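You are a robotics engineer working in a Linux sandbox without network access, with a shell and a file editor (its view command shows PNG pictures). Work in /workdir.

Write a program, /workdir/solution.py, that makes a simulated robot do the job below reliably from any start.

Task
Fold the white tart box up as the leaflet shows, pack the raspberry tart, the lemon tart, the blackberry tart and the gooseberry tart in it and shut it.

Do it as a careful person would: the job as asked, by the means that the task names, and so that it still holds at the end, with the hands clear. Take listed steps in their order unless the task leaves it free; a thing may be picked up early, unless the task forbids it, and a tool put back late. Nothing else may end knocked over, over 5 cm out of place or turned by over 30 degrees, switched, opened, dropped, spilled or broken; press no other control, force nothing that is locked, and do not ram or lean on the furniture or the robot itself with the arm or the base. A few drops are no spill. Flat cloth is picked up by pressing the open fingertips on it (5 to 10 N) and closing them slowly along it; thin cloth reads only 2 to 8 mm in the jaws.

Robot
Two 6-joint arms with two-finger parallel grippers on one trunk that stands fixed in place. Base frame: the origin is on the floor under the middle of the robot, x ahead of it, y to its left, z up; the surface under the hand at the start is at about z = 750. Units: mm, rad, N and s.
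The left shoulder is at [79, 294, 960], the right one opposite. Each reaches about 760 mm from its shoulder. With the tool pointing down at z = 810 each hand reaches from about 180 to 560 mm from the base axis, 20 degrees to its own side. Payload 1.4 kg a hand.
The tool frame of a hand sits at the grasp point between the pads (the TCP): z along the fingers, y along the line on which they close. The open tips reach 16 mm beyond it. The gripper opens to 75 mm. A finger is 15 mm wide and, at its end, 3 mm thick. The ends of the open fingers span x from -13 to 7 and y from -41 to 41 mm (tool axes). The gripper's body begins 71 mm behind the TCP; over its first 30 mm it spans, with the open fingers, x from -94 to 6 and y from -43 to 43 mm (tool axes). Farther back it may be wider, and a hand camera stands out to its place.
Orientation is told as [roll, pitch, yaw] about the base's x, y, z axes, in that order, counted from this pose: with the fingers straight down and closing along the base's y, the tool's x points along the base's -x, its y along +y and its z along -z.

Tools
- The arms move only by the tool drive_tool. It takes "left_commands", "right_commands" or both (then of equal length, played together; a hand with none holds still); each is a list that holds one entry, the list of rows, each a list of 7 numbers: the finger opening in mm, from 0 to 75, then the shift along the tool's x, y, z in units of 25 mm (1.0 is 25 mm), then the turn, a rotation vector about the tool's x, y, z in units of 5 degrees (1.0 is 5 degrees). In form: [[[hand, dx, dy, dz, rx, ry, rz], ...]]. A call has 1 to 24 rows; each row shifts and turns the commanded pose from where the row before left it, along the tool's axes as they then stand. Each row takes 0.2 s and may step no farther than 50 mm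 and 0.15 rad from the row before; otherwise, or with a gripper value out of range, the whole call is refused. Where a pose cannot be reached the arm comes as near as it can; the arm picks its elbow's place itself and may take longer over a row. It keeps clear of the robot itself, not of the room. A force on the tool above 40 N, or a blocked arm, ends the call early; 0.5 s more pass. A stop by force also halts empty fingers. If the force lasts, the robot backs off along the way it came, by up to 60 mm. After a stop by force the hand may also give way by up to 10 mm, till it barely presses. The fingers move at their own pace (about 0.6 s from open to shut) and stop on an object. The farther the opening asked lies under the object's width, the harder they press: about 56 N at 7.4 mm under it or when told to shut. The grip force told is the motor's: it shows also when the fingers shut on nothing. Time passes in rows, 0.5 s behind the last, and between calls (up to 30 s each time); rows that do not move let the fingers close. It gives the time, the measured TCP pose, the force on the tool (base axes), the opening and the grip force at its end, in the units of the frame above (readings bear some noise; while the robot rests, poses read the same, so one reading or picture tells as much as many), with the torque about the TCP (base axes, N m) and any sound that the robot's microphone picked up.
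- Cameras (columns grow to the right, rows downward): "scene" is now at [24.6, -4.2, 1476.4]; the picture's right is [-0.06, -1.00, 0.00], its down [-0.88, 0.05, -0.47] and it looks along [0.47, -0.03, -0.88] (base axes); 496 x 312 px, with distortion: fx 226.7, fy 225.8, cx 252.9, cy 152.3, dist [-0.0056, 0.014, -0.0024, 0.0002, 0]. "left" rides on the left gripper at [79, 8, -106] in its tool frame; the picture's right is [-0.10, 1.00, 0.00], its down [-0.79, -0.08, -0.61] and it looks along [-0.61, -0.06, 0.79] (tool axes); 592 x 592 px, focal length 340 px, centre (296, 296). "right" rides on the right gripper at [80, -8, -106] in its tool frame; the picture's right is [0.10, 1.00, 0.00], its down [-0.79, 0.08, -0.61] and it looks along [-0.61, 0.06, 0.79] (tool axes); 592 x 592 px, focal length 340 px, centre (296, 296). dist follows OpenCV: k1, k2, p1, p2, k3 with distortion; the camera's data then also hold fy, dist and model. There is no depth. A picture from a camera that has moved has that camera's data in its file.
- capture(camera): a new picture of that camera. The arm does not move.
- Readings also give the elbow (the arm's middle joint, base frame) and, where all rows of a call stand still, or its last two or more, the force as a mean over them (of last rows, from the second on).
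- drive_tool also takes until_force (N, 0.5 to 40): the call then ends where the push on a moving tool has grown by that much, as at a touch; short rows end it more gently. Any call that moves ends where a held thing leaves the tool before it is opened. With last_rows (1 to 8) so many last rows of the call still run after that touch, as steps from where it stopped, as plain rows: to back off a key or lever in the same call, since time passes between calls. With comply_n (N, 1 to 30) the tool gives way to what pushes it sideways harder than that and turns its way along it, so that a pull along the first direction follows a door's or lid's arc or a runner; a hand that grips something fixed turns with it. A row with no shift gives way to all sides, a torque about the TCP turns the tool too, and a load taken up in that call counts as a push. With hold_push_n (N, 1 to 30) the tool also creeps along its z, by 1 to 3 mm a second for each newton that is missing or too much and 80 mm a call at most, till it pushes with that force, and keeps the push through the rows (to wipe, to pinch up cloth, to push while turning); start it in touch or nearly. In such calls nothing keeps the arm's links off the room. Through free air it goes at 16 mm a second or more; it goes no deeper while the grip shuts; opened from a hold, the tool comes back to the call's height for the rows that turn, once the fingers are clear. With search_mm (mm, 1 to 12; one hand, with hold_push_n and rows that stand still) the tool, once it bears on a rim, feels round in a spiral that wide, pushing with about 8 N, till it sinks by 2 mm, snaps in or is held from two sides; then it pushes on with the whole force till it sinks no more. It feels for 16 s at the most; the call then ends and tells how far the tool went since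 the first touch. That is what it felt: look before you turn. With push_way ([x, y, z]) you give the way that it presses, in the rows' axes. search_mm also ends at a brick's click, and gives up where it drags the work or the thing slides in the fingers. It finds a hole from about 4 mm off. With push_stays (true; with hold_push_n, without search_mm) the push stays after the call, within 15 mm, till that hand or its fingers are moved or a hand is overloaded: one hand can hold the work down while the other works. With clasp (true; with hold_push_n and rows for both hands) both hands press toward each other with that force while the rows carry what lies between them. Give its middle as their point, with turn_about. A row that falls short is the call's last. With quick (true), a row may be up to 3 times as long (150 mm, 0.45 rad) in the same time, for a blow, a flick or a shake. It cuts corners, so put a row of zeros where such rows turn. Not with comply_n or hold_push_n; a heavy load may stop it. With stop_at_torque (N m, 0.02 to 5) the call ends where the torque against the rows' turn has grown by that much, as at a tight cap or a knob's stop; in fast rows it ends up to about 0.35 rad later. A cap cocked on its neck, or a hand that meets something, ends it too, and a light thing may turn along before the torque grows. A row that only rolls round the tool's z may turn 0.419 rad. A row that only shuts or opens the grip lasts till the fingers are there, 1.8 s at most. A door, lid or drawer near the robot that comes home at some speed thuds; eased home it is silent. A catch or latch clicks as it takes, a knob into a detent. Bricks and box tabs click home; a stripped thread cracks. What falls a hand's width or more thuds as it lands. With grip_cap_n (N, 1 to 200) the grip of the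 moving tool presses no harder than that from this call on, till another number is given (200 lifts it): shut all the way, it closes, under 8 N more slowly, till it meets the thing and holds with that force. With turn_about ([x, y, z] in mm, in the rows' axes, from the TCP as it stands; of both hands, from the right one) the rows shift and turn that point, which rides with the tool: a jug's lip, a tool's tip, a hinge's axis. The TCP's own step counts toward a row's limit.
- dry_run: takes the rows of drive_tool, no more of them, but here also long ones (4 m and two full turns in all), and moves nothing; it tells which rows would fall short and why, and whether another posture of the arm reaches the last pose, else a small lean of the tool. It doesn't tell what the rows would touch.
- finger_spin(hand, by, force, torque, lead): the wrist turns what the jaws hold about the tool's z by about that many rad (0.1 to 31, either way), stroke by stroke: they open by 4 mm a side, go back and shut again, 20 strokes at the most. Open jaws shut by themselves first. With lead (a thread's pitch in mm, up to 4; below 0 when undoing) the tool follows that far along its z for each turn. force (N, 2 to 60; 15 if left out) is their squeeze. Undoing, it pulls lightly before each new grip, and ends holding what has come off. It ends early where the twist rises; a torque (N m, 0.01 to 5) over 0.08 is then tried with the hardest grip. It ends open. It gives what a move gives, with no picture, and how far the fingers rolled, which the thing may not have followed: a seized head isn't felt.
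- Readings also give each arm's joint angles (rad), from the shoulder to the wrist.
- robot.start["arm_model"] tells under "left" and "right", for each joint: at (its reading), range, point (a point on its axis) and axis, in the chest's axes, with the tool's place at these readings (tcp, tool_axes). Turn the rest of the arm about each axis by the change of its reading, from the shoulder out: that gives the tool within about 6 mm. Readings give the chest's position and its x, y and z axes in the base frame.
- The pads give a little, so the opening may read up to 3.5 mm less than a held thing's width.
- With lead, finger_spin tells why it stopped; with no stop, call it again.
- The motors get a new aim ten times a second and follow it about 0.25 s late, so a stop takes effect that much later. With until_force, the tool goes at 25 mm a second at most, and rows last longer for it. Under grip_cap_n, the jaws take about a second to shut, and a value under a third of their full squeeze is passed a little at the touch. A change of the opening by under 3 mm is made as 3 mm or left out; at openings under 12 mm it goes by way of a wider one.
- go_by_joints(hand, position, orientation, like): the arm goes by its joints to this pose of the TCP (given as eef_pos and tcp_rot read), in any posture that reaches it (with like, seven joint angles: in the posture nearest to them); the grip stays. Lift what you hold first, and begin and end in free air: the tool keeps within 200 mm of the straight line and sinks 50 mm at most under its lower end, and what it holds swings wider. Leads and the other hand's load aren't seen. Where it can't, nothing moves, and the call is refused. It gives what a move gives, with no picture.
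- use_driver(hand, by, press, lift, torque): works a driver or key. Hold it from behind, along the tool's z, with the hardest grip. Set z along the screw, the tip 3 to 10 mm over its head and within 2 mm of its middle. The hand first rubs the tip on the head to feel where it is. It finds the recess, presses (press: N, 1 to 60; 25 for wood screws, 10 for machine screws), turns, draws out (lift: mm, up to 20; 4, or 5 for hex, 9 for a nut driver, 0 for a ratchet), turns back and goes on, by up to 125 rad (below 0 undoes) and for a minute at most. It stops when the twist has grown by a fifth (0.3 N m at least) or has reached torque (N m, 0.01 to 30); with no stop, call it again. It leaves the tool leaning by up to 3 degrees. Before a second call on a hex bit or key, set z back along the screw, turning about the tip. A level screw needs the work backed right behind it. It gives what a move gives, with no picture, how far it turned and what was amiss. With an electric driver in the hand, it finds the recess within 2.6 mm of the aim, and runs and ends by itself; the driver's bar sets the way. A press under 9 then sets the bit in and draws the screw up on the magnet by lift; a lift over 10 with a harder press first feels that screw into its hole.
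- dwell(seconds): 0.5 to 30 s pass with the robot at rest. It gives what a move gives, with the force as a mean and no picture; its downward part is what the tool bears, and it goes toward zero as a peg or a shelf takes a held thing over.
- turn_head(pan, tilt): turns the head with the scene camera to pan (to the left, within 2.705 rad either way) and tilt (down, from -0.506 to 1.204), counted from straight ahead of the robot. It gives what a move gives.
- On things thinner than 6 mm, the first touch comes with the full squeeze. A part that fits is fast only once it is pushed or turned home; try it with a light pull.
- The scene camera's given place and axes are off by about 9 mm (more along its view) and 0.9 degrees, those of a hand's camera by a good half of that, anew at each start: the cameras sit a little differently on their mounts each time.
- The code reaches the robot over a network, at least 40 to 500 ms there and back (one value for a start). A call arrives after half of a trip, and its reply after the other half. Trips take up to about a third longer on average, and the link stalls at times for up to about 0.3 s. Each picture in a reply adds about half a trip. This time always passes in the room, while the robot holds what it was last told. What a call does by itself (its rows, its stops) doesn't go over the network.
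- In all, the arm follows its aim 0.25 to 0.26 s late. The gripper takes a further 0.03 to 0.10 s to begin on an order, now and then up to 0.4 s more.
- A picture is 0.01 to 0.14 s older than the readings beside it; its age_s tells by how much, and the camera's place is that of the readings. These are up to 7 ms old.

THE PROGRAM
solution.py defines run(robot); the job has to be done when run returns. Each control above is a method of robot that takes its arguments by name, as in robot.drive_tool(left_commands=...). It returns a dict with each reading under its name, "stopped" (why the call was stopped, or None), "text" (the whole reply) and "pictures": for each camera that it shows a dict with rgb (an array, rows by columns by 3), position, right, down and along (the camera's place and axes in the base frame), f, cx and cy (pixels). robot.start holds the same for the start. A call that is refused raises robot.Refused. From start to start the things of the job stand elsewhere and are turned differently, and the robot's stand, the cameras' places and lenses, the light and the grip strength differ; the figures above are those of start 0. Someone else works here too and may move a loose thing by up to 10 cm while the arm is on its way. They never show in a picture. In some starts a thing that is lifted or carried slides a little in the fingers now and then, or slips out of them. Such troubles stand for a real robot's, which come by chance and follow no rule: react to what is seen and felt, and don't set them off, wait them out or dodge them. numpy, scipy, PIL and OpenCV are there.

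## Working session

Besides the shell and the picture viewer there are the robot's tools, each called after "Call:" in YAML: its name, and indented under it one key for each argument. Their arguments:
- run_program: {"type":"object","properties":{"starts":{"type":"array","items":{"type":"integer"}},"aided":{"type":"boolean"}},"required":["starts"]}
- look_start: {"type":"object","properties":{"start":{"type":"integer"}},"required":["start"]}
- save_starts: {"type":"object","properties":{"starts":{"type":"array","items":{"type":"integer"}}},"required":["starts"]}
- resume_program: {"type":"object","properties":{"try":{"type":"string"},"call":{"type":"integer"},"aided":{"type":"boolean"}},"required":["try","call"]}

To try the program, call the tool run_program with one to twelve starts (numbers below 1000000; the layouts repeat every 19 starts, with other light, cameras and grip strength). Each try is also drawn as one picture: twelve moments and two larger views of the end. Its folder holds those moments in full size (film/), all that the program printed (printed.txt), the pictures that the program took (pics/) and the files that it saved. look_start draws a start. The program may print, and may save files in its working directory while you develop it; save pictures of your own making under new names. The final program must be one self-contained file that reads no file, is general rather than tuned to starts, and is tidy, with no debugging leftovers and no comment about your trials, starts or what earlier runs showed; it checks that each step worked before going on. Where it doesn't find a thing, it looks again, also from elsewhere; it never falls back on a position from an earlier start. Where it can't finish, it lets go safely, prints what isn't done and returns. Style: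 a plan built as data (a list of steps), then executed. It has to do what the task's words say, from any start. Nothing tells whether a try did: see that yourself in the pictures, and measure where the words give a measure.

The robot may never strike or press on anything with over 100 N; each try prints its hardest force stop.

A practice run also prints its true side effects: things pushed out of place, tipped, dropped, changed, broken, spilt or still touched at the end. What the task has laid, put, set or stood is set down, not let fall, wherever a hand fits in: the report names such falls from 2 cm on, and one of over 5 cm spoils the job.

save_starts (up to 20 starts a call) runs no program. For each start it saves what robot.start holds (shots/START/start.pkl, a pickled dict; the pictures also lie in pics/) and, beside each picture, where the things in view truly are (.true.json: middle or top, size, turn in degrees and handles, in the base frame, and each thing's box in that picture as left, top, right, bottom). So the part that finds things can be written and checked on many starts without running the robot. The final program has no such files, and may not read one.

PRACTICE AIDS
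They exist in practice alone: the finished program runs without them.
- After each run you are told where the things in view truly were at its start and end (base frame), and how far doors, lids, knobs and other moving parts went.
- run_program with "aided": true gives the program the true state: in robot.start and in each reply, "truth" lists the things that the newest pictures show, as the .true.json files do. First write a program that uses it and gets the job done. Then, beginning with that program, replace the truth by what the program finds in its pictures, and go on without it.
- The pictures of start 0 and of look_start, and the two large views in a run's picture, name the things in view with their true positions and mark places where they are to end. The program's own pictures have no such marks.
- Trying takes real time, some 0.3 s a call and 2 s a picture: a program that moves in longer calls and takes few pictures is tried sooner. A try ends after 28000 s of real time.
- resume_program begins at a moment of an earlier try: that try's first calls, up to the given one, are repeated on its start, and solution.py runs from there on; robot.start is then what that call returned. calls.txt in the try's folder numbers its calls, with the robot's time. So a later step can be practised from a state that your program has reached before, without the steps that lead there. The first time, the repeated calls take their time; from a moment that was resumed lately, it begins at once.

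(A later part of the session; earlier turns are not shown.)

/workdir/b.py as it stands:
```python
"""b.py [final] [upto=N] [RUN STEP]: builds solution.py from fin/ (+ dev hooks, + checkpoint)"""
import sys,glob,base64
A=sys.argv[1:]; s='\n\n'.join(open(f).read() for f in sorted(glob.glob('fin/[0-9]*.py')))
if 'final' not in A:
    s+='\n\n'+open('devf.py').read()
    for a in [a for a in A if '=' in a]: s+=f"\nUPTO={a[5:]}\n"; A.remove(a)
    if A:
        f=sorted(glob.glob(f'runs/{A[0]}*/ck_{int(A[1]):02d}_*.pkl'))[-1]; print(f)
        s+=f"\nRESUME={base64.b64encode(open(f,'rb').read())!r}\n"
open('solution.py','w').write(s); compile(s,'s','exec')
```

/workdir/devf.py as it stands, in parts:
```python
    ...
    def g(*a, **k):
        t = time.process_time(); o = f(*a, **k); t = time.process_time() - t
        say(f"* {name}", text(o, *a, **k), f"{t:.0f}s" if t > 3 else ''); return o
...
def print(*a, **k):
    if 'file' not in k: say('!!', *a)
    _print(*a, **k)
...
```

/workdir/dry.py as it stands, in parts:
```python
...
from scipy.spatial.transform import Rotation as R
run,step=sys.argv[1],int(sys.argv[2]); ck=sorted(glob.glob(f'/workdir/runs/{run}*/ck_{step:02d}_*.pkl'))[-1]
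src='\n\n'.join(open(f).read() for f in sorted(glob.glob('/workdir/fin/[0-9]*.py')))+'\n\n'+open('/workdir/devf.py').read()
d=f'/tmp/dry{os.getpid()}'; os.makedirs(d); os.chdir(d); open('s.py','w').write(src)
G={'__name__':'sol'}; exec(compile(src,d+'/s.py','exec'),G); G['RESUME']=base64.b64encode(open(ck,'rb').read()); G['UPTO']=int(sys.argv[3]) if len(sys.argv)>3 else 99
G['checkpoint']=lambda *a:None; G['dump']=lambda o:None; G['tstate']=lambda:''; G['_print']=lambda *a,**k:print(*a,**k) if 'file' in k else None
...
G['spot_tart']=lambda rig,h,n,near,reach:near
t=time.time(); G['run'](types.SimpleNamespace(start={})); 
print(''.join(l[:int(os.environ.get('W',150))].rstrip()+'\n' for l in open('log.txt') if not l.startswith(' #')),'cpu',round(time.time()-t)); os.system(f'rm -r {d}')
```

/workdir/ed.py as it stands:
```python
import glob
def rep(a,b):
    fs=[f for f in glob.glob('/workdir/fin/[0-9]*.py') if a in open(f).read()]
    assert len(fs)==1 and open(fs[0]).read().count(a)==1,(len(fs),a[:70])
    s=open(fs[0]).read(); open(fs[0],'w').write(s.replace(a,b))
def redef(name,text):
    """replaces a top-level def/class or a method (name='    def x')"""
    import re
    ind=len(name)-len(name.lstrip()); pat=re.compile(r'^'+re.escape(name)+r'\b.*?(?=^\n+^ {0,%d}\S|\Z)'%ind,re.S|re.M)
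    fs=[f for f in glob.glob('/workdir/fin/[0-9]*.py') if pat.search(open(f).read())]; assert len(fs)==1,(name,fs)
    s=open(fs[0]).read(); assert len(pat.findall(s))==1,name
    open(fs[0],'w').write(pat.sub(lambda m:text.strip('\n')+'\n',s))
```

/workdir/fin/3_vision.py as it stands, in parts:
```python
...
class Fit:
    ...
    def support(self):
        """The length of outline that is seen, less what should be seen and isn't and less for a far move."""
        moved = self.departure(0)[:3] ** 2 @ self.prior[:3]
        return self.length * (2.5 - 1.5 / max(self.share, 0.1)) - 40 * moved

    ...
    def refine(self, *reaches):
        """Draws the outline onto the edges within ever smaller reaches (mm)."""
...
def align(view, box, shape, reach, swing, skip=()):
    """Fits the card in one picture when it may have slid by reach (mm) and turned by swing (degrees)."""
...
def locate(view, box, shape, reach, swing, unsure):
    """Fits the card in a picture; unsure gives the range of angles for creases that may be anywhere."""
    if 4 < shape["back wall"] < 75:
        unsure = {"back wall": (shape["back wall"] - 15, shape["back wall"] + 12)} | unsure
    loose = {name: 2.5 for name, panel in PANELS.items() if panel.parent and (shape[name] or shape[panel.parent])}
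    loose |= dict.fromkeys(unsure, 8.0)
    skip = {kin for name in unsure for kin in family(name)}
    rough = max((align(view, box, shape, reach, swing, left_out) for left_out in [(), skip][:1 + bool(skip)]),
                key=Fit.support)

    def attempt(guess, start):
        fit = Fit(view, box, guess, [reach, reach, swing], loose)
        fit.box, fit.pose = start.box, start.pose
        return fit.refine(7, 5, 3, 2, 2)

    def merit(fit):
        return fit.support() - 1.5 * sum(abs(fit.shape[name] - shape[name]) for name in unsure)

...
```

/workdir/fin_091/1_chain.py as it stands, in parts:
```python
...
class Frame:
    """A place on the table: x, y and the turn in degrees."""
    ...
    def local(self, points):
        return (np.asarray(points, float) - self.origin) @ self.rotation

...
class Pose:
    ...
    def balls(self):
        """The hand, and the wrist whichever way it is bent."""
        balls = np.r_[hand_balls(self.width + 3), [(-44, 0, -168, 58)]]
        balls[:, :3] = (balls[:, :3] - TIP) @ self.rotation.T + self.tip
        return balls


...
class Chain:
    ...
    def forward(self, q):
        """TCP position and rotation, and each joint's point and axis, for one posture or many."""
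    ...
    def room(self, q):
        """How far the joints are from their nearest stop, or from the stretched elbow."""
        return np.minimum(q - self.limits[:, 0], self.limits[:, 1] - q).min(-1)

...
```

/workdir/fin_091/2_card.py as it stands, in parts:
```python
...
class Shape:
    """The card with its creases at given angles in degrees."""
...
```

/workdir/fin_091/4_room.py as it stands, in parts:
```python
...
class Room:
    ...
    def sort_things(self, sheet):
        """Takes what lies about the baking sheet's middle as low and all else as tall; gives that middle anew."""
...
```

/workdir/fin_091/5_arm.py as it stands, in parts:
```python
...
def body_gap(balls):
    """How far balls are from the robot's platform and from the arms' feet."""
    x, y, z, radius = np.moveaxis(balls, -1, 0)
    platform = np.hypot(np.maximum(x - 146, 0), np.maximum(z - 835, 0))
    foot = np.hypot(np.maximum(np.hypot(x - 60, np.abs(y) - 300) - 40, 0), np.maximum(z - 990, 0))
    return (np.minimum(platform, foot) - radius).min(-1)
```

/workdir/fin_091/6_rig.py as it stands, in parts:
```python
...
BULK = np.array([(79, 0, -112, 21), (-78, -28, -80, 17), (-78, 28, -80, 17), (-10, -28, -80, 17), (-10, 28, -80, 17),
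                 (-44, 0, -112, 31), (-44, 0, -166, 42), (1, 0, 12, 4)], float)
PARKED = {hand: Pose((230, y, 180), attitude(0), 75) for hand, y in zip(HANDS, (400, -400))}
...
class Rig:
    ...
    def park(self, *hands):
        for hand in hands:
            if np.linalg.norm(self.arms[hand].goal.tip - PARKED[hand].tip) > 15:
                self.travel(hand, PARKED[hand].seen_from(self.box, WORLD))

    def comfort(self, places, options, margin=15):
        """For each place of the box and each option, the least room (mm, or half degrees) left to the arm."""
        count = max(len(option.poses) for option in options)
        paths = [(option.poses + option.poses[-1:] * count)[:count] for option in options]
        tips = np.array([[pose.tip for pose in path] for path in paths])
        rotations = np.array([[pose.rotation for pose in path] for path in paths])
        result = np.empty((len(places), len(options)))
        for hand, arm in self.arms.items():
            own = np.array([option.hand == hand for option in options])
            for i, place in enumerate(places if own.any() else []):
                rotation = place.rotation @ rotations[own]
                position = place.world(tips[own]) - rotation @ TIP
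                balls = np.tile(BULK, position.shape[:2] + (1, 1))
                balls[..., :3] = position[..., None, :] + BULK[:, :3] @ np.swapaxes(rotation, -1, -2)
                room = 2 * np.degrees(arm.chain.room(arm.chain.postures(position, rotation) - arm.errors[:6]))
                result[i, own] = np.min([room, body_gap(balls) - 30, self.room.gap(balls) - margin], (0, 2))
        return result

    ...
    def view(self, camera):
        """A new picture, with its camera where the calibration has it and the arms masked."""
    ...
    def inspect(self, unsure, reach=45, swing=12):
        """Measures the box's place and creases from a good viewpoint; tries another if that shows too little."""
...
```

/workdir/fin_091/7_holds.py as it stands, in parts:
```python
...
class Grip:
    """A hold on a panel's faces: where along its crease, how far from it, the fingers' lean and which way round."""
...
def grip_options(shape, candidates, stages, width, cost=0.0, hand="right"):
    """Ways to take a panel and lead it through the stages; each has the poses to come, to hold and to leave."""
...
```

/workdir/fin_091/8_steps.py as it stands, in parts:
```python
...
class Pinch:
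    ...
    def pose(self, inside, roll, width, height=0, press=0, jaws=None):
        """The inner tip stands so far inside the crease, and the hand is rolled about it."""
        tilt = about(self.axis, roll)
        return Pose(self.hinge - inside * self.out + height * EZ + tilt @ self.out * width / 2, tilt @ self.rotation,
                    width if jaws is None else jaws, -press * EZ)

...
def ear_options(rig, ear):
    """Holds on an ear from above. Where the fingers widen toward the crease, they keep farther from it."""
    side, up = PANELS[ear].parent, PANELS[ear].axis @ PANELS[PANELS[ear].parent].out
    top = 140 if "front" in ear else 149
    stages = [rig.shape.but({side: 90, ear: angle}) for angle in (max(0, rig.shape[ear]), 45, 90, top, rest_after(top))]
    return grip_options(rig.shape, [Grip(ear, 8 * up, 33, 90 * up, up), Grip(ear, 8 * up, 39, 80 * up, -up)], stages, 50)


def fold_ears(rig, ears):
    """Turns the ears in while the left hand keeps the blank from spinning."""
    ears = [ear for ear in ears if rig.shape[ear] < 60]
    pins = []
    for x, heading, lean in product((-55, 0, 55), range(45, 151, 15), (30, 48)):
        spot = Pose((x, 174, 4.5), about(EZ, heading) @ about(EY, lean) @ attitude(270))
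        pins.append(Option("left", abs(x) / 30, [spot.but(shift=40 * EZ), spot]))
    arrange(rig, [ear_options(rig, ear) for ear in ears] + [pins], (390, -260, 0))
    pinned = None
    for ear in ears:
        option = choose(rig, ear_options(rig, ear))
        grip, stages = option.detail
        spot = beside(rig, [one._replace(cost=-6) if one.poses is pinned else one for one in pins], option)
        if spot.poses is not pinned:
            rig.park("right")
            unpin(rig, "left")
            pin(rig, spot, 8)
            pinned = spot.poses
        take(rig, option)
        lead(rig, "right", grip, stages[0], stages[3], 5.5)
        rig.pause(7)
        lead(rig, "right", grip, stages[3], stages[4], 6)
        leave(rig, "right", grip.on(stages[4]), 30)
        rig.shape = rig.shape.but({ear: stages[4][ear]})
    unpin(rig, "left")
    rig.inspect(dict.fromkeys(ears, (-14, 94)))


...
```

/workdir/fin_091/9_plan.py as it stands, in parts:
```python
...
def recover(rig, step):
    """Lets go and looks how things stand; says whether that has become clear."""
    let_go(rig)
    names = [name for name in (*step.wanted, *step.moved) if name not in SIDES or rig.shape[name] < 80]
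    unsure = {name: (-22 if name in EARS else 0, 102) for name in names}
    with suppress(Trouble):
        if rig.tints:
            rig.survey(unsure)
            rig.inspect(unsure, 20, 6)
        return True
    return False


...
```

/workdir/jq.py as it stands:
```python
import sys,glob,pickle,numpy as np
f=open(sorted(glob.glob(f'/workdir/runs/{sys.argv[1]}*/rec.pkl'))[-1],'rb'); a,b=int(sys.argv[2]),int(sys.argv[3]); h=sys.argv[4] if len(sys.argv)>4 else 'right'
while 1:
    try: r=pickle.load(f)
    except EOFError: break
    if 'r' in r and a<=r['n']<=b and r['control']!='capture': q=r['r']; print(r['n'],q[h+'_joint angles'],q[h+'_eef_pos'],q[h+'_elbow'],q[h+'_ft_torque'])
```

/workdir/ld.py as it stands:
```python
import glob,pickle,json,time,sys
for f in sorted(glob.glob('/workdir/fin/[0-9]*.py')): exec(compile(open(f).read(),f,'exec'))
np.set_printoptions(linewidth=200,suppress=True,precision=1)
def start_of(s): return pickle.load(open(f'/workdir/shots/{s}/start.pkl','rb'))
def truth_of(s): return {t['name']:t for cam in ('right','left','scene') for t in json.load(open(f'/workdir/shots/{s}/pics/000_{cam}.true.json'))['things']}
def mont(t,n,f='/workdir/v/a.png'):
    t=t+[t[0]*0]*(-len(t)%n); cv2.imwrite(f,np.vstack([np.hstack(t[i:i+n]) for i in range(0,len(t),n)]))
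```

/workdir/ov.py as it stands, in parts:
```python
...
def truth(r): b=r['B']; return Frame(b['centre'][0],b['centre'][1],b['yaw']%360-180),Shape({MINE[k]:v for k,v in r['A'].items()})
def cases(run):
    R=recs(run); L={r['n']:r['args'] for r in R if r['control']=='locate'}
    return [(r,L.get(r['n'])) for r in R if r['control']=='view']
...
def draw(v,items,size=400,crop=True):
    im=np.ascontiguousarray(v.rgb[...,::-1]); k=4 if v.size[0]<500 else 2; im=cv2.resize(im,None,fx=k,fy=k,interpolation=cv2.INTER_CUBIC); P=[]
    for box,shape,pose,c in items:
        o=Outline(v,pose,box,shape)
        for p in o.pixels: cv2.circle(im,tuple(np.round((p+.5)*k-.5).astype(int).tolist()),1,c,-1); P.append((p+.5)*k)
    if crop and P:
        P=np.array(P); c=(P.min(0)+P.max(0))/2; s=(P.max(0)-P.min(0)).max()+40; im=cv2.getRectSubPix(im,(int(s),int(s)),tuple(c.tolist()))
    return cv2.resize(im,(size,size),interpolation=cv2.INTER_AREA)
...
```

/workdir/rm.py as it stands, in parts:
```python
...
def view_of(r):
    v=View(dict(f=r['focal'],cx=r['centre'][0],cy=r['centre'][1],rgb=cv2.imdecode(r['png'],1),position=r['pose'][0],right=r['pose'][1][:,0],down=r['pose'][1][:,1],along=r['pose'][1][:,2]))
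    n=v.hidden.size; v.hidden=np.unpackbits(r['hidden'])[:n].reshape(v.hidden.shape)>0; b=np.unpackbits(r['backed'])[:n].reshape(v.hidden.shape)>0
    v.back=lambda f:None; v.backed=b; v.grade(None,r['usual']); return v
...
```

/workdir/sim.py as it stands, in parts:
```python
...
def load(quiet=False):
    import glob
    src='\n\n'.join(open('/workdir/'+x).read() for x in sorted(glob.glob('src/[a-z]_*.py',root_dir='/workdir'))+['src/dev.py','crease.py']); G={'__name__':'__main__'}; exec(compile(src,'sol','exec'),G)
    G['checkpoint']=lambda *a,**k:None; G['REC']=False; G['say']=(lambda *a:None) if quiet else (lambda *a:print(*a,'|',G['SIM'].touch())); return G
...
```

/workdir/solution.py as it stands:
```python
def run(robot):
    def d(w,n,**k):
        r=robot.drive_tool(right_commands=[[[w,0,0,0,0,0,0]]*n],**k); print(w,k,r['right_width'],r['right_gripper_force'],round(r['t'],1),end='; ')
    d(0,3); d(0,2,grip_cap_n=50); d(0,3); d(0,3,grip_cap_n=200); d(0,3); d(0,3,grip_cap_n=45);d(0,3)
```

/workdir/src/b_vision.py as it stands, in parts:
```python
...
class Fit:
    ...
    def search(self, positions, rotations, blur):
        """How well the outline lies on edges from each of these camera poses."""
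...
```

```bash
cd /workdir && python3 - <<'E'
s=open('dry.py').read()
s=s.replace("""run,step=sys.argv[1],int(sys.argv[2]); ck=sorted(glob.glob(f'/workdir/runs/{run}*/ck_{step:02d}_*.pkl'))[-1]""",
"""run,step=sys.argv[1],int(sys.argv[2]); ck=None if run[0]=='L' else sorted(glob.glob(f'/workdir/runs/{run}*/ck_{step:02d}_*.pkl'))[-1]""")
s=s.replace("G['RESUME']=base64.b64encode(open(ck,'rb').read());","G['RESUME']=ck and base64.b64encode(open(ck,'rb').read());")
s=s.replace("t=time.time(); G['run'](types.SimpleNamespace(start={})); ","""start={}
if not ck:
    import json
    n=run[1:]; start=pickle.load(open(f'/workdir/shots/{n}/start.pkl','rb')); T={t['name']:t for cam in ('right','left','scene') for t in json.load(open(f'/workdir/shots/{n}/pics/000_{cam}.true.json'))['things']}
    def setup(rig):
        b=T['white tart box']; rig.box=G['Frame'](*b['centre'][:2],b['yaw']%360-180); G['dump']=lambda o:None
        for h in G['HANDS']: rig.view(h)
        v=rig.view('scene'); room=rig.room=G['Room'](v,rig.box,rig.shape); sh=T['small baking sheet']; rig.sheet=np.array(sh['centre'],float)
        room.things|=np.abs(G['Frame'](*sh['centre'][:2],sh['yaw']).local(room.GROUND)[...,:2]).max(-1)<88; room.bare&=~room.things; room.sort_things(rig.sheet)
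        rig.tarts={k:np.array(T[k+' tart']['centre'],float) for k in G['FILLINGS'] if k+' tart' in T}; rig.park(*G['HANDS'])
    G['PLAN0'][:2]=[G['Step']('setup',setup),G['Step']('nothing',lambda r:None)]
t=time.time(); G['run'](types.SimpleNamespace(start=start)); """)
s=s.replace("if not l.startswith(' #'))","if not l.startswith(' #') and (not os.environ.get('Q') or bad(l)))").replace("S={};","""import re
def bad(l):
    if l.startswith('=='): S['step']=l.split()[1]; return False
    m=re.search(r'comfort(-?\\d+) cost(-?\\d+)',l); g=re.search(r'gap(-?\\d+)',l); w=re.search(r'worth\\[(.*)\\] space(-?\\d+)',l)
    b=l[0]=='!' or l[0]==' ' or (m and (int(m[1])<7 or int(m[2])>11)) or (g and int(g[1])<31) or (w and (min(map(int,w[1].split(',')))<5 or int(w[2])<8))
    if b: print(S['step'],re.sub(r' [zx]\\[.*?\\]| hint\\(.*?\\)','',l.strip())[:110])
    return False
S={};""")
open('dry.py','w').write(s)
from ed import *
rep('''    top = 140 if "front" in ear else 149
''','''    top, depth, lean = (140, 35, 90) if "front" in ear else (149, 39, 80)
''')
rep("[Grip(ear, 8 * up, 33, 90 * up, up), Grip(ear, 8 * up, 39, 80 * up, -up)], stages, 50)","holds, stages, 50)")
rep("    return grip_options(rig.shape, holds,","    holds = [Grip(ear, 8 * up, 33, 90 * up, up), Grip(ear, 8 * up, depth, lean * up, -up)]\n    return grip_options(rig.shape, holds,")
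E
time (Q=1 python3 dry.py L14 0 > /tmp/d14 2>&1 & Q=1 python3 dry.py L0 0 > /tmp/d0 2>&1; wait); cat /tmp/d14 /tmp/d0
```

```text
2 * best_place [350,-206,-19]->[350,-206,-19] worth[20] space0
3 * best_place [350,-206,-19]->[350,-206,-19] worth[20] space0
3 * best_place [350,-206,-19]->[350,-206,-19] worth[20] space0
3 * best_place [350,-206,-19]->[350,-206,-19] worth[8] space0
3 * take_side_to right comfort20 cost12 near side al45 lean-30 f-1
4 * beside left comfort5 cost2 at[55,174,4] gap56
4 ! travel gap left 3
4 ! tight left arms342 joints23.3 body236 things-17 at[55,174,44]
4 ! tight left arms351 joints23.9 body232 things-17 at[55,174,20]
4 ! tight left arms357 joints23.8 body231 things-17 at[55,174,4]
4 ! tight left arms79 joints23.0 body237 things-17 at[55,174,50]
4 ! travel gap left 7
12 * best_place [420,-135,-56]->[405,-260,-48] worth[4] space18
12 * choose right comfort21 cost16 far wing al-30 lean0 f1
13 * best_route right comfort-1 cost8 at[37,-39,11]
14 * best_route right comfort-0 cost1 at[-32,-40,12]
15 * best_route right comfort-1 cost8 at[37,35,12]
16 * best_route right comfort-0 cost1 at[-37,34,12]
17 ! tight left arms328 joints25.3 body292 things4 at[0,111,64]
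17 !! The box is folded, packed and shut.
 cpu 30
0 ! travel gap left -10
0 ! tight left arms373 joints20.0 body98 things-17 at[-342,488,180]
4 ! travel gap left -10
4 ! travel gap left -10
4 ! tight left arms456 joints20.0 body98 things-17 at[-160,660,180]
6 ! travel gap left -9
7 ! travel gap left -10
7 ! tight left arms517 joints20.0 body98 things-17 at[-235,553,180]
11 ! travel gap right 9
12 * best_place [420,-85,-48]->[405,-210,-40] worth[2] space30
12 * choose right comfort18 cost16 far wing al-30 lean0 f1
13 * best_route right comfort-1 cost7 at[35,-38,11]
14 * best_route right comfort-1 cost8 at[-36,-36,11]
15 * best_route left comfort-0 cost1 at[37,34,12]
15 ! travel gap left -8
16 ! travel gap left -10
16 * best_route left comfort-0 cost1 at[-37,34,12]
16 ! travel gap left -8
17 ! travel gap left -10
17 ! tight left arms504 joints20.0 body98 things-17 at[-135,505,180]
17 ! travel gap left -8
17 ! travel gap right -4
17 ! travel gap left -8
17 ! tight left arms544 joints20.0 body98 things-17 at[-175,590,180]
17 !! The box is folded, packed and shut.
 cpu 31
real	0m32.383s
user	0m59.180s
sys	0m2.527s
```

```bash
cd /workdir && sed -i 's/(-44, 0, -168, 58)/(-44, 0, -168, 48)/' fin/1_chain.py && Q=1 python3 dry.py 087 4 && python3 b.py 087 4
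```

```text
4 ! tight left arms341 joints23.6 body236 things3 at[55,174,44]
4 ! tight left arms350 joints24.2 body232 things3 at[55,174,20]
4 ! tight left arms356 joints24.1 body231 things3 at[55,174,4]
4 ! tight left arms79 joints23.4 body237 things3 at[55,174,50]
11 ! travel gap right 4
13 * best_route right comfort-1 cost7 at[37,-39,11]
14 * best_route right comfort0 cost3 at[-38,-39,12]
15 * best_route right comfort-1 cost8 at[37,34,12]
16 * best_route right comfort-0 cost3 at[-37,34,12]
17 !! The box is folded, packed and shut.
 cpu 25
runs/087_start14/ck_04_160.pkl
```

Call:
resume_program:
  try: "087_start14"
  call: 160
  aided: true

```text
start 14: the program ran to its end; ended at 1014 s after 225 calls; force stops 0; side effects: none; picture: runs/093_start14/film.png
truly, at the start (base frame, mm): white tart box middle [350.0, -206.0, 751.0], turned 161.0 degrees; raspberry tart middle [378.0, 179.0, 763.0], turned -114.0 degrees; white tart box inside top [349.0, -208.0, 753.0], turned 161.0 degrees; lemon tart middle [343.0, 100.0, 763.0], turned -114.0 degrees; blackberry tart middle [456.0, 145.0, 763.0], turned -114.0 degrees; gooseberry tart middle [422.0, 66.0, 763.0], turned -114.0 degrees; small baking sheet middle [400.0, 123.0, 755.0], turned -114.0 degrees; white tart box right front ear middle [284.0, -59.0, 751.0], turned to -0.0 degrees (shut 90.0, open 0.0); white tart box right side middle [245.0, -170.0, 751.0], turned to 0.0 degrees (shut 90.0, open 0.0); white tart box front wall middle [388.0, -96.0, 751.0], turned to -0.0 degrees (shut 90.0, open 0.0); white tart box wall top middle [397.0, -70.0, 751.0], turned to -0.0 degrees (shut 90.0, open 0.0); white tart box inner wall middle [406.0, -44.0, 751.0], turned to 0.0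 degrees (shut 90.0, open 0.0); white tart box right back ear middle [207.0, -279.0, 751.0], turned to 0.0 degrees (shut 90.0, open 0.0); white tart box left front ear middle [493.0, -131.0, 751.0], turned to -0.0 degrees (shut 90.0, open 0.0); white tart box left side middle [455.0, -242.0, 751.0], turned to 0.0 degrees (shut 90.0, open 0.0); white tart box back wall middle [312.0, -316.0, 751.0], turned to -0.0 degrees (shut 90.0, open 0.0)
truly, at the end (base frame, mm): white tart box middle [397.0, -137.0, 751.0], turned 132.0 degrees; raspberry tart middle [378.0, 179.0, 763.0], turned -114.0 degrees; white tart box inside top [396.0, -138.0, 753.0], turned 132.0 degrees; lemon tart middle [343.0, 100.0, 763.0], turned -114.0 degrees; blackberry tart middle [456.0, 145.0, 763.0], turned -114.0 degrees; gooseberry tart middle [422.0, 66.0, 763.0], turned -114.0 degrees; white tart box lid flap middle [206.0, -310.0, 915.0], turned to 54.8 degrees (shut 90.0, open 0.0); white tart box left lid wing middle [318.0, -346.0, 839.0], turned to 0.1 degrees (shut 90.0, open 0.0); white tart box lid middle [252.0, -269.0, 837.0], turned to 9.2 degrees (shut 90.0, open 0.0); white tart box right lid wing middle [194.0, -195.0, 850.0], turned to 50.7 degrees (shut 90.0, open 0.0); white tart box left back ear middle [370.0, -241.0, 776.0], turned to 87.1 degrees (shut 90.0, open 0.0); white tart box back wall middle [314.0, -213.0, 765.0], turned to 33.2 degrees (shut 90.0, open 0.0); white tart box right back ear middle [291.0, -154.0, 776.0], turned to 87.7 degrees (shut 90.0, open 0.0); white tart box left side middle [455.0, -201.0, 776.0], turned to 90.5 degrees (shut 90.0, open 0.0); small baking sheet middle [400.0, 123.0, 755.0], turned -114.0 degrees; white tart box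 right side middle [339.0, -73.0, 776.0], turned to 90.6 degrees (shut 90.0, open 0.0)
truly, parts that move: white tart box right front ear turns from 90 (shut) to 0 (open) degrees: -0 at the start, -14 to 138.7 on the way, 89.6 at the end; white tart box right side turns from 90 (shut) to 0 (open) degrees: 0 at the start, 0 to 92.1 on the way, 90.6 at the end; white tart box front wall turns from 90 (shut) to 0 (open) degrees: -0 at the start, -1.6 to 90.6 on the way, 89.4 at the end; white tart box wall top turns from 90 (shut) to 0 (open) degrees: -0 at the start, -0.2 to 104.3 on the way, 90.7 at the end; white tart box inner wall turns from 90 (shut) to 0 (open) degrees: 0 at the start, 0 to 112.2 on the way, 88.5 at the end; white tart box right back ear turns from 90 (shut) to 0 (open) degrees: 0 at the start, -14.3 to 149.6 on the way, 87.7 at the end; white tart box left front ear turns from 90 (shut) to 0 (open) degrees: -0 at the start, -13.8 to 139.1 on the way, 89.6 at the end; white tart box left side turns from 90 (shut) to 0 (open) degrees: 0 at the start, 0 to 92.1 on the way, 90.5 at the end
turn the four ears in: the far back ear is not in the jaws
fold the near wing in: the right arm is in the robot's own way
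fold the near wing in: the right arm is in the robot's own way
fold the near wing in: the right arm is in the robot's own way
fold the near wing in: the right arm is in the robot's own way
Not done: fold the near wing in; start the far wing; fold the far wing in; pack the raspberry tart; pack the lemon tart; pack the blackberry tart; pack the gooseberry tart; shut the lid
```

```bash
cd /workdir; ./S 093 160 372 | cut -c1-175 | grep -v '^\* choose.*ear'; ./N 093 184 192 | cut -c1-120
```

```text
== 4 turn the four ears in #160 t401 B[399,-214,-28] FBe-14 FFe-14 FS88 NBe-14 NFe-14 NS88
* best_place [402,-218,-28]->[390,-260,0] worth[20,17,20,20,20] space92
#179 dwell FFe139
#189 dwell FBe149
#199 dwell NBe150
#214 dwell NFe139 NS90
= #222 hand r45 share0.98 len1272 moved[-4,-3,-1] err[3,-4,0] FS=94/88 NFe=82/81 FFe=81/81 NBe=88/88 FBe=45/88
* best_place [390,-257,-2]->[390,-257,-2] worth[17,20] space87
= #228 hand r25 share1.00 len560 moved[0,3,0] err[4,-1,1] FBe=45/88
!! turn the four ears in: the far back ear is not in the jaws
= #237 scene r140 share0.96 len1408 moved[-2,15,-1] err[-1,0,-1] FS=96/88 NFe=84/81 FFe=88/81 NBe=87/88 FBe=54/88
= #239 hand r20 share0.99 len1152 moved[3,-1,1] err[2,-1,0] NFe=84/81 FFe=80/81 NBe=88/88 FBe=89/88
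== 5 raise the front wall #239 t616
* best_place [392,-240,-2]->[390,-275,5] worth[17] space95
* take_side_to right comfort25 cost3 near side al45 lean-35 f-1
#248 dwell B[387,-199,1]z843
= #255 hand r45 share0.99 len1244 moved[11,-6,1] err[4,-5,0] FS=90/84 FW=43/42
== 6 lock the inner wall #255 t661
* best_place [401,-281,6]->[380,-185,-10] worth[20,20] space63
#272 dwell FW46 IW9 WT104
#277 dwell
#280 dwell
!#290 heard: click, click
== 7 raise the back wall #292 t759
* best_place [380,-184,-10]->[380,-100,-10] worth[17] space42
= #295 hand r25 share0.76 len168 moved[0,2,0] err[3,-4,0] WT=81/91 IW=99/88
* take_side_to right comfort28 cost3 near side al-45 lean25 f-1
#302 dwell B[362,-191,-12]z843 FBe95 NBe95
= #307 hand r45 share0.90 len904 moved[3,-1,0] err[6,-6,0] WT=81/91 IW=99/88 BW=35/35
== 8 fold the flap in #307 t808
* best_place [383,-101,-10]->[383,-101,-10] worth[19] space43
* choose right comfort20 cost1 flap al0 lean24 f1
! travel gap right -4
= #310 hand r25 share0.99 len1176 moved[-9,-7,-1] err[-2,-12,-1] WT=80/91 IW=99/88
#314 dwell B[387,-105,-12]
= #319 hand r45 share0.95 len1072 moved[13,1,0] err[1,-1,0] WT=80/91 IW=99/88 FL=57/55
== 9 start the near wing #319 t845
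* best_place [387,-107,-11]->[425,-170,20] worth[19] space43
= #321 hand r25 share1.00 len304 moved[5,2,-1] err[7,1,-1] WT=81/91 IW=99/88
= #327 hand r40 share0.99 len344 moved[0,-1,0] err[3,2,0] WT=81/91 IW=99/88
= #330 hand r25 share1.00 len424 moved[4,12,3] err[7,14,3] WT=81/91 IW=99/88
#334 dwell B[468,-153,14]z795 LID16 NW89
= #339 hand r45 share0.98 len1416 moved[0,-6,1] err[5,-2,0] WT=81/91 IW=99/88 LID=3/9 NW=52/51
== 10 fold the near wing in #339 t901
* best_place [429,-165,24]->[405,-135,-48] worth[12] space41
= #341 hand r25 share0.96 len328 moved[-2,4,0] err[3,2,0] WT=81/91 IW=99/88 LID=3/9
= #348 hand r40 share1.00 len288 moved[-1,-8,0] err[7,-6,0] WT=81/91 IW=99/88 LID=3/9
= #350 hand r25 share0.92 len848 moved[-2,-1,0] err[6,-7,0] WT=81/91 IW=99/88
!#351 right hand out of reach, approached as far as the arm can: row 5 (row 5: the arm would meet the robot's body; short by 8.0 mm and 0.0 rad)
!! fold the near wing in: the right arm is in the robot's own way
= #355 scene r140 share0.93 len1728 moved[1,2,0] err[7,-5,0] WT=81/91 IW=99/88 NW=51/51
= #357 hand r20 share1.00 len1112 moved[-4,0,0] err[3,-5,0] WT=81/91 IW=99/88 NW=53/51
* best_place [400,-142,-48]->[400,-142,-48] worth[11] space44
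= #359 hand r25 share0.99 len940 moved[4,-2,0] err[7,-7,0] WT=81/91 IW=99/88
!#360 right hand out of reach, approached as far as the arm can: row 5 (row 5: the arm would meet the robot's body; short by 8.0 mm and 0.0 rad)
!! fold the near wing in: the right arm is in the robot's own way
= #364 scene r140 share0.90 len1780 moved[1,1,0] err[8,-6,1] WT=81/91 IW=99/88 NW=51/51
= #366 hand r20 share0.99 len1112 moved[-5,0,0] err[3,-6,1] WT=81/91 IW=99/88 NW=52/51
* best_place [400,-143,-47]->[400,-143,-47] worth[12] space46
= #368 hand r25 share0.99 len952 moved[4,-1,0] err[7,-7,1] WT=81/91 IW=99/88
!#369 right hand out of reach, approached as far as the arm can: row 5 (row 5: the arm would meet the robot's body; short by 8.0 mm and 0.0 rad)
!! fold the near wing in: the right arm is in the robot's own way
= #184 hand r25 share0.98 len800 moved[2,-1,1] err[1,-2,0] cam[0,0,-1]
#185 r g[97,-126,33] e[-2,1,2] w50 G0 F[-1,-1,3] B[392,-252,0] FBe-14 FFe81 FS88 NBe-14 NFe-14 NS88
#186 r g[87,-127,33] e[4,3,1] w1 G53 F[6,-1,2] B[396,-251,1] FS91
#188 r g[66,-55,33] e[2,-1,1] w1 G53 F[-5,-2,1] B[395,-252,0] FBe148
#189 dwell FBe149
#190 r g[48,-90,33] e[4,0,1] w1 G53 F[4,-1,1] FBe89
#191 r g[48,-90,33] e[4,0,1] w1 G53 F[5,-1,0] FBe88
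#192 r g[38,-90,87] e[1,1,0] w30 G0 F[1,1,-2] FS88
* choose right comfort79 cost0 near back ear al8 lean90 f1.0
* beside left comfort16 cost-6 z[43,-25,-87] x[-50,-87,0] at[-55,174,4] gap111
```

```bash
cd /workdir && python3 jq.py 093 349 352; grep -n "choose" runs/093*/log.txt | tail -3; python3 - <<'E'
exec(open('/workdir/ld.py').read())
s=start_of(14)
for h,q in (('left',[0.892, 0.579, 2.353, -0.595, 1.541, 1.555]),):
    a=Arm(s,h); q=np.array(q); b=a.balls(q,0); g=np.array([body_gap(x[None]) for x in b]); i=np.argsort(g)[:4]; print(i,np.c_[b[i],g[i]])
import re,subprocess
q=eval(subprocess.run('python3 jq.py 093 351 351',shell=True,capture_output=True,text=True).stdout.split(' ',1)[1].split('] ')[0]+']'); del q[2]
a=Arm(s,'right'); q=np.array(q); b=a.balls(q,72); g=np.array([body_gap(x[None]) for x in b]); i=np.argsort(g)[:6]; print(i,np.c_[b[i],g[i]]); print(a.chain.forward(q)[2])
E
python3 ov.py 093 222,330,310 420
```

```text
349 [1.204, 0.29, 0.0, 1.995, 1.344, 1.986, 0.216] [177.2, -158.1, 914.7] [94.0, -211.0, 1212.9] [0.06, 0.05, -0.01]
351 [1.173, 0.284, 0.0, 2.1, 1.236, 2.016, 0.19] [182.1, -174.4, 894.7] [96.1, -212.9, 1213.0] [0.0, 0.02, -0.1]
352 [1.173, 0.284, 0.0, 2.098, 1.236, 2.016, 0.187] [182.4, -174.2, 894.6] [96.1, -212.9, 1213.0] [0.0, -0.04, 0.0]
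224:* choose right comfort20 cost8 near wing al5 lean-24 f-1 
235:* choose right comfort20 cost8 near wing al5 lean-24 f-1 
246:* choose right comfort20 cost8 near wing al5 lean-24 f-1 
[36 35 34 24] [[190.7 -60.3 866.1  21.   33.4]
 [214.4 -35.2 871.3   9.   68.4]
 [237.5 -16.  872.4   9.   89.8]
 [263.6  -9.9 822.9  17.  100.6]]
[ 1  3  7 13  5 11] [[ 153.8 -170.5  868.3    4.    30.2]
 [ 152.2 -160.5  875.9    7.    34.4]
 [ 153.8 -142.1  881.3    8.    38.9]
 [ 157.4 -112.1  889.1    9.    46.3]
 [ 145.7 -152.6  888.6    7.    46.6]
 [ 150.2 -126.6  892.    10.    47.2]]
[[  59.9 -300.   919.2]
 [  67.6 -281.6  960.1]
 [  96.2 -213.4 1213.5]
 [ 178.4  -18.  1076.8]
 [ 178.9  -17.1  992.9]
 [ 173.6  -68.8  982.8]]
```

View /workdir/v/a.png

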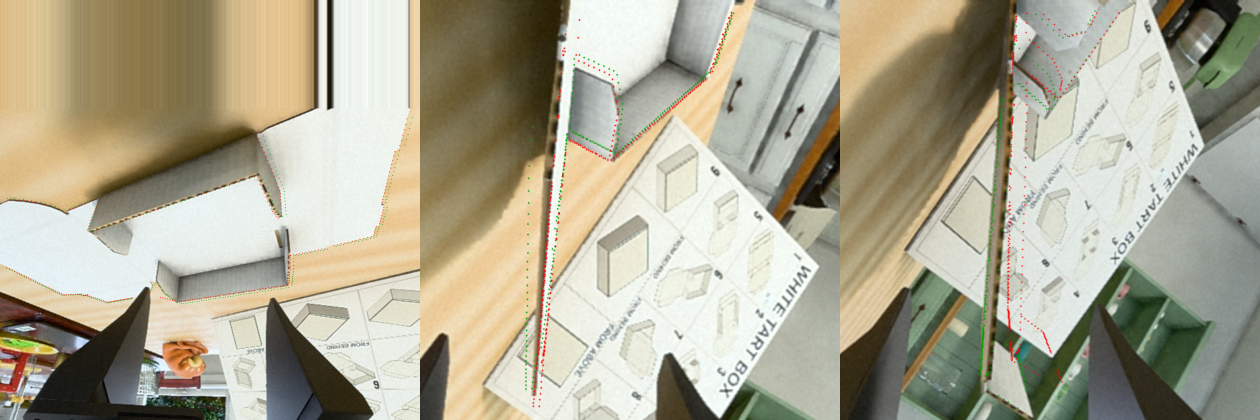

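```bash
cd /workdir && python3 - <<'E'
from ed import *
rep("return fit.support() - 1.5 * sum(abs(fit.shape[name] - shape[name]) for name in unsure)",
    "return fit.support() - 3 * sum(min(abs(fit.shape[name] - shape[name]), 30) for name in unsure)")
rep("(-44, 0, -112, 31), (-44, 0, -166, 42), (1, 0, 12, 4)], float)","(-44, 0, -112, 31), (-44, 0, -166, 42), (1, -3, 12, 5), (1, 3, 12, 5)], float)")
rep('''        result = np.empty((len(places), len(options)))
''','''        bulk = np.tile(BULK, tips.shape[:2] + (1, 1))
        bulk[..., -2:, 1] += np.multiply.outer([[pose.width for pose in path] for path in paths], [-0.5, 0.5])
        result = np.empty((len(places), len(options)))
''')
rep('''                balls = np.tile(BULK, position.shape[:2] + (1, 1))
                balls[..., :3] = position[..., None, :] + BULK[:, :3] @ np.swapaxes(rotation, -1, -2)
''','''                balls = bulk[own]
                balls[..., :3] = position[..., None, :] + balls[..., :3] @ np.swapaxes(rotation, -1, -2)
''')
rep('''    loose |= dict.fromkeys(unsure, 8.0)
''','''    loose |= {"lid": 5.0} if "back wall" in unsure else {}
    loose |= dict.fromkeys(unsure, 8.0)
''')
E
(python3 ev.py 087 089 > /tmp/e1 &  python3 ev.py 091 093 > /tmp/e2; wait); cat /tmp/e1 /tmp/e2 | grep -v "'WT'"; ls runs/093*/ck*
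```

```text
087_start14 57 scene 140 [-1. -1. -1.] {'FS': (61, 13), 'NS': (0, 0)} share 0.99 len 1068
087_start14 59 left 20 [ 4. -1. -1.] {'FS': (79, 13), 'NS': (-1, 0)} share 0.80 len 388
087_start14 85 scene 140 [-1. -1. -1.] {'FS': (54, 20), 'NS': (2, 0)} share 1.00 len 1028
087_start14 253 left 15 [  1. -19.   1.] {} share 0.79 len 452
089_start14 320 right 45 [ 8. -7. -0.] {'BW': (7, 5)} share 0.95 len 928
089_start14 322 right 25 [ 8. -6. -0.] {} share 0.91 len 316
089_start14 334 right 45 [ 6. -8. -0.] {'BW': (7, 5)} share 0.97 len 944
56 cases 15 bad 0 failed; median angle err 2.0 place rms [4.2 4.  0.5] 0.4s each
091_start14 295 right 25 [13.  7. -0.] {} share 0.93 len 696
091_start14 315 right fail 25 []
091_start14 334 right fail 40 []
091_start14 368 right 25 [-6. -8. -2.] {} share 0.89 len 700
091_start14 386 scene 140 [ 6. -7. -1.] {'FWg': (70, 80)} share 0.89 len 1216
091_start14 397 scene 140 [ 8. -5. -2.] {'FWg': (72, 83)} share 0.85 len 1112
093_start14 222 right 45 [ 3. -4.  0.] {'FFe': (81, 81), 'FBe': (45, 88), 'NBe': (88, 88), 'NFe': (82, 81)} share 0.98 len 1272
093_start14 237 scene 140 [-1. -0. -1.] {'FFe': (88, 81), 'FBe': (54, 88), 'NBe': (87, 88), 'NFe': (84, 81)} share 0.96 len 1408
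093_start14 330 right 25 [ 7. 14.  3.] {} share 1.00 len 424
093_start14 364 scene 140 [ 8. -6.  0.] {'NW': (50, 51)} share 0.90 len 1768
093_start14 373 scene 140 [10. -6.  0.] {'NW': (50, 51)} share 0.94 len 1740
093_start14 382 scene 140 [10. -6.  0.] {'NW': (50, 51)} share 0.92 len 1744
57 cases 10 bad 2 failed; median angle err 1.0 place rms [5.  5.3 0.9] 0.4s each
runs/093_start14/ck_04_160.pkl
runs/093_start14/ck_05_239.pkl
runs/093_start14/ck_06_255.pkl
runs/093_start14/ck_07_292.pkl
runs/093_start14/ck_08_307.pkl
runs/093_start14/ck_09_319.pkl
runs/093_start14/ck_10_339.pkl
```

```bash
cd /workdir && cat > t5.py <<'E'
exec(open('/workdir/ov.py').read().split("if sys.argv[0]")[0])
T=[]
for r,args in cases('093'):
    if r['n']==222:
        view=view_of(r); box=Frame(*r['box']); shape=Shape(r['angles']); reach,swing,unsure=args; tb,ts=truth(r)
        print({k:round(v) for k,v in r['angles'].items() if v})
        rough=align(view,box,shape,reach,swing)
        for a in (88,45):
            f=Fit(view,box,shape.but({'far back ear':a}),[45,45,12],{n:8. for n in unsure}|{'far side':2.5,'near side':2.5}); f.box,f.pose=rough.box,rough.pose; f.refine(7,5,3,2,2)
            print(a,f.shape['far back ear'],f.share,f.length,f.support()); T.append(draw(view,[(f.box,f.shape,f.pose,(0,0,255))],1184,False)[150:500,200:900])
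mont(T,1)
E
python3 t5.py
```

```text
{'far side': 91, 'far front ear': 82, 'far back ear': 88, 'near side': 88, 'near front ear': 82, 'near back ear': 88}
88 87.91359999883773 0.9447852760736196 1232.0 1123.5437021821667
45 45.08025250552268 0.9783950617283951 1268.0 1225.5284481009332
```

View /workdir/v/a.png

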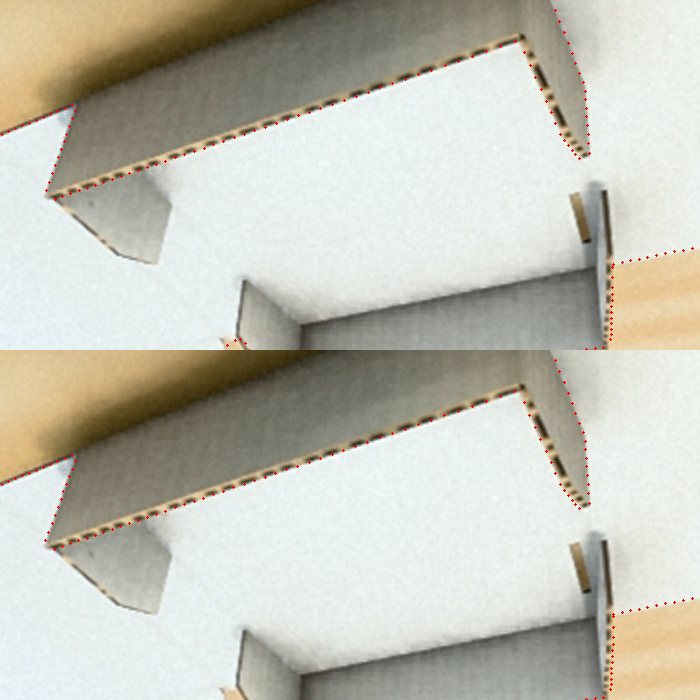

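```bash
cd /workdir && python3 - <<'E'
from ed import *
rep("rig.inspect(dict.fromkeys(ears, (-14, 94)))","rig.inspect(dict.fromkeys(ears, (-14, 14)))")
rep("if name not in SIDES or rig.shape[name] < 80]","if name not in SIDES + EARS or rig.shape[name] < 77]")
E
Q=1 python3 dry.py 093 10; python3 b.py 093 10
```

```text
12 * best_place [450,-185,-56]->[375,-235,-40] worth[-9] space35
12 * choose right comfort1 cost10 far wing al-30 lean0 f1
12 ! tight right arms545 joints0.3 body198 things117 at[99,-133,134]
13 * best_route right comfort-2 cost7 at[37,-39,11]
14 * best_route right comfort1 cost2 at[-38,-39,12]
15 * best_route right comfort-2 cost7 at[37,34,12]
16 * best_route right comfort-2 cost2 at[-36,31,11]
17 ! travel gap right 3
17 !! The box is folded, packed and shut.
 cpu 14
runs/093_start14/ck_10_339.pkl
```

Call:
resume_program:
  try: "093_start14"
  call: 339
  aided: true

```text
start 14: the program ran to its end; ended at 987 s after 32 calls; force stops 1, the hardest at 40 N; side effects: none; picture: runs/094_start14/film.png
truly, at the start (base frame, mm): white tart box middle [350.0, -206.0, 751.0], turned 161.0 degrees; raspberry tart middle [378.0, 179.0, 763.0], turned -114.0 degrees; white tart box inside top [349.0, -208.0, 753.0], turned 161.0 degrees; lemon tart middle [343.0, 100.0, 763.0], turned -114.0 degrees; blackberry tart middle [456.0, 145.0, 763.0], turned -114.0 degrees; gooseberry tart middle [422.0, 66.0, 763.0], turned -114.0 degrees; small baking sheet middle [400.0, 123.0, 755.0], turned -114.0 degrees; white tart box right front ear middle [284.0, -59.0, 751.0], turned to -0.0 degrees (shut 90.0, open 0.0); white tart box right side middle [245.0, -170.0, 751.0], turned to 0.0 degrees (shut 90.0, open 0.0); white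 tart box front wall middle [388.0, -96.0, 751.0], turned to -0.0 degrees (shut 90.0, open 0.0); white tart box wall top middle [397.0, -70.0, 751.0], turned to -0.0 degrees (shut 90.0, open 0.0); white tart box inner wall middle [406.0, -44.0, 751.0], turned to 0.0 degrees (shut 90.0, open 0.0); white tart box right back ear middle [207.0, -279.0, 751.0], turned to 0.0 degrees (shut 90.0, open 0.0); white tart box left front ear middle [493.0, -131.0, 751.0], turned to -0.0 degrees (shut 90.0, open 0.0); white tart box left side middle [455.0, -242.0, 751.0], turned to 0.0 degrees (shut 90.0, open 0.0); white tart box back wall middle [312.0, -316.0, 751.0], turned to -0.0 degrees (shut 90.0, open 0.0)
truly, at the end (base frame, mm): white tart box middle [363.0, -146.0, 752.0], turned 170.0 degrees; raspberry tart middle [373.0, 196.0, 763.0], turned -106.0 degrees; white tart box inside top [362.0, -148.0, 753.0], turned 170.0 degrees; lemon tart middle [349.0, 113.0, 763.0], turned -106.0 degrees; blackberry tart middle [456.0, 171.0, 763.0], turned -106.0 degrees; gooseberry tart middle [431.0, 89.0, 763.0], turned -106.0 degrees; white tart box right lid wing middle [224.0, -357.0, 752.0], turned to 0.6 degrees (shut 90.0, open 0.0); white tart box right back ear middle [284.0, -223.0, 781.0], turned to 88.3 degrees (shut 90.0, open 0.0); white tart box lid middle [325.0, -370.0, 751.0], turned to 0.0 degrees (shut 90.0, open 0.0); white tart box lid flap middle [307.0, -475.0, 752.0], turned to 0.1 degrees (shut 90.0, open 0.0); white tart box back wall middle [343.0, -261.0, 751.0], turned to -0.0 degrees (shut 90.0, open 0.0); white tart box left back ear middle [406.0, -247.0, 777.0], turned to 81.6 degrees (shut 90.0, open 0.0); white tart box right side middle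 [272.0, -131.0, 776.0], turned to 78.1 degrees (shut 90.0, open 0.0); white tart box left lid wing middle [424.0, -390.0, 752.0], turned to 0.1 degrees (shut 90.0, open 0.0); small baking sheet middle [402.0, 142.0, 755.0], turned -106.0 degrees; white tart box left side middle [449.0, -161.0, 776.0], turned to 88.5 degrees (shut 90.0, open 0.0)
truly, parts that move: white tart box right front ear turns from 90 (shut) to 0 (open) degrees: -0 at the start, -14 to 138.8 on the way, 81.5 at the end; white tart box right side turns from 90 (shut) to 0 (open) degrees: 0 at the start, 0 to 91 on the way, 78.1 at the end; white tart box front wall turns from 90 (shut) to 0 (open) degrees: -0 at the start, -1.6 to 1.9 on the way, 0.7 at the end; white tart box wall top turns from 90 (shut) to 0 (open) degrees: -0 at the start, -0.2 to 0.8 on the way, 0.4 at the end; white tart box inner wall turns from 90 (shut) to 0 (open) degrees: 0 at the start, 0 to 0.8 on the way, 0.2 at the end; white tart box right back ear turns from 90 (shut) to 0 (open) degrees: 0 at the start, -14.3 to 149.6 on the way, 88.3 at the end; white tart box left front ear turns from 90 (shut) to 0 (open) degrees: -0 at the start, -13.8 to 139.1 on the way, 80.5 at the end; white tart box left side turns from 90 (shut) to 0 (open) degrees: 0 at the start, 0 to 92.1 on the way, 88.5 at the end
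fold the near wing in: the near side is not in the jaws
fold the near wing in: the near side is not in the jaws
fold the near wing in: the near side is not in the jaws
fold the near wing in: the near side is not in the jaws
Not done: fold the near wing in; start the far wing; fold the far wing in; pack the raspberry tart; pack the lemon tart; pack the blackberry tart; pack the gooseberry tart; shut the lid
```

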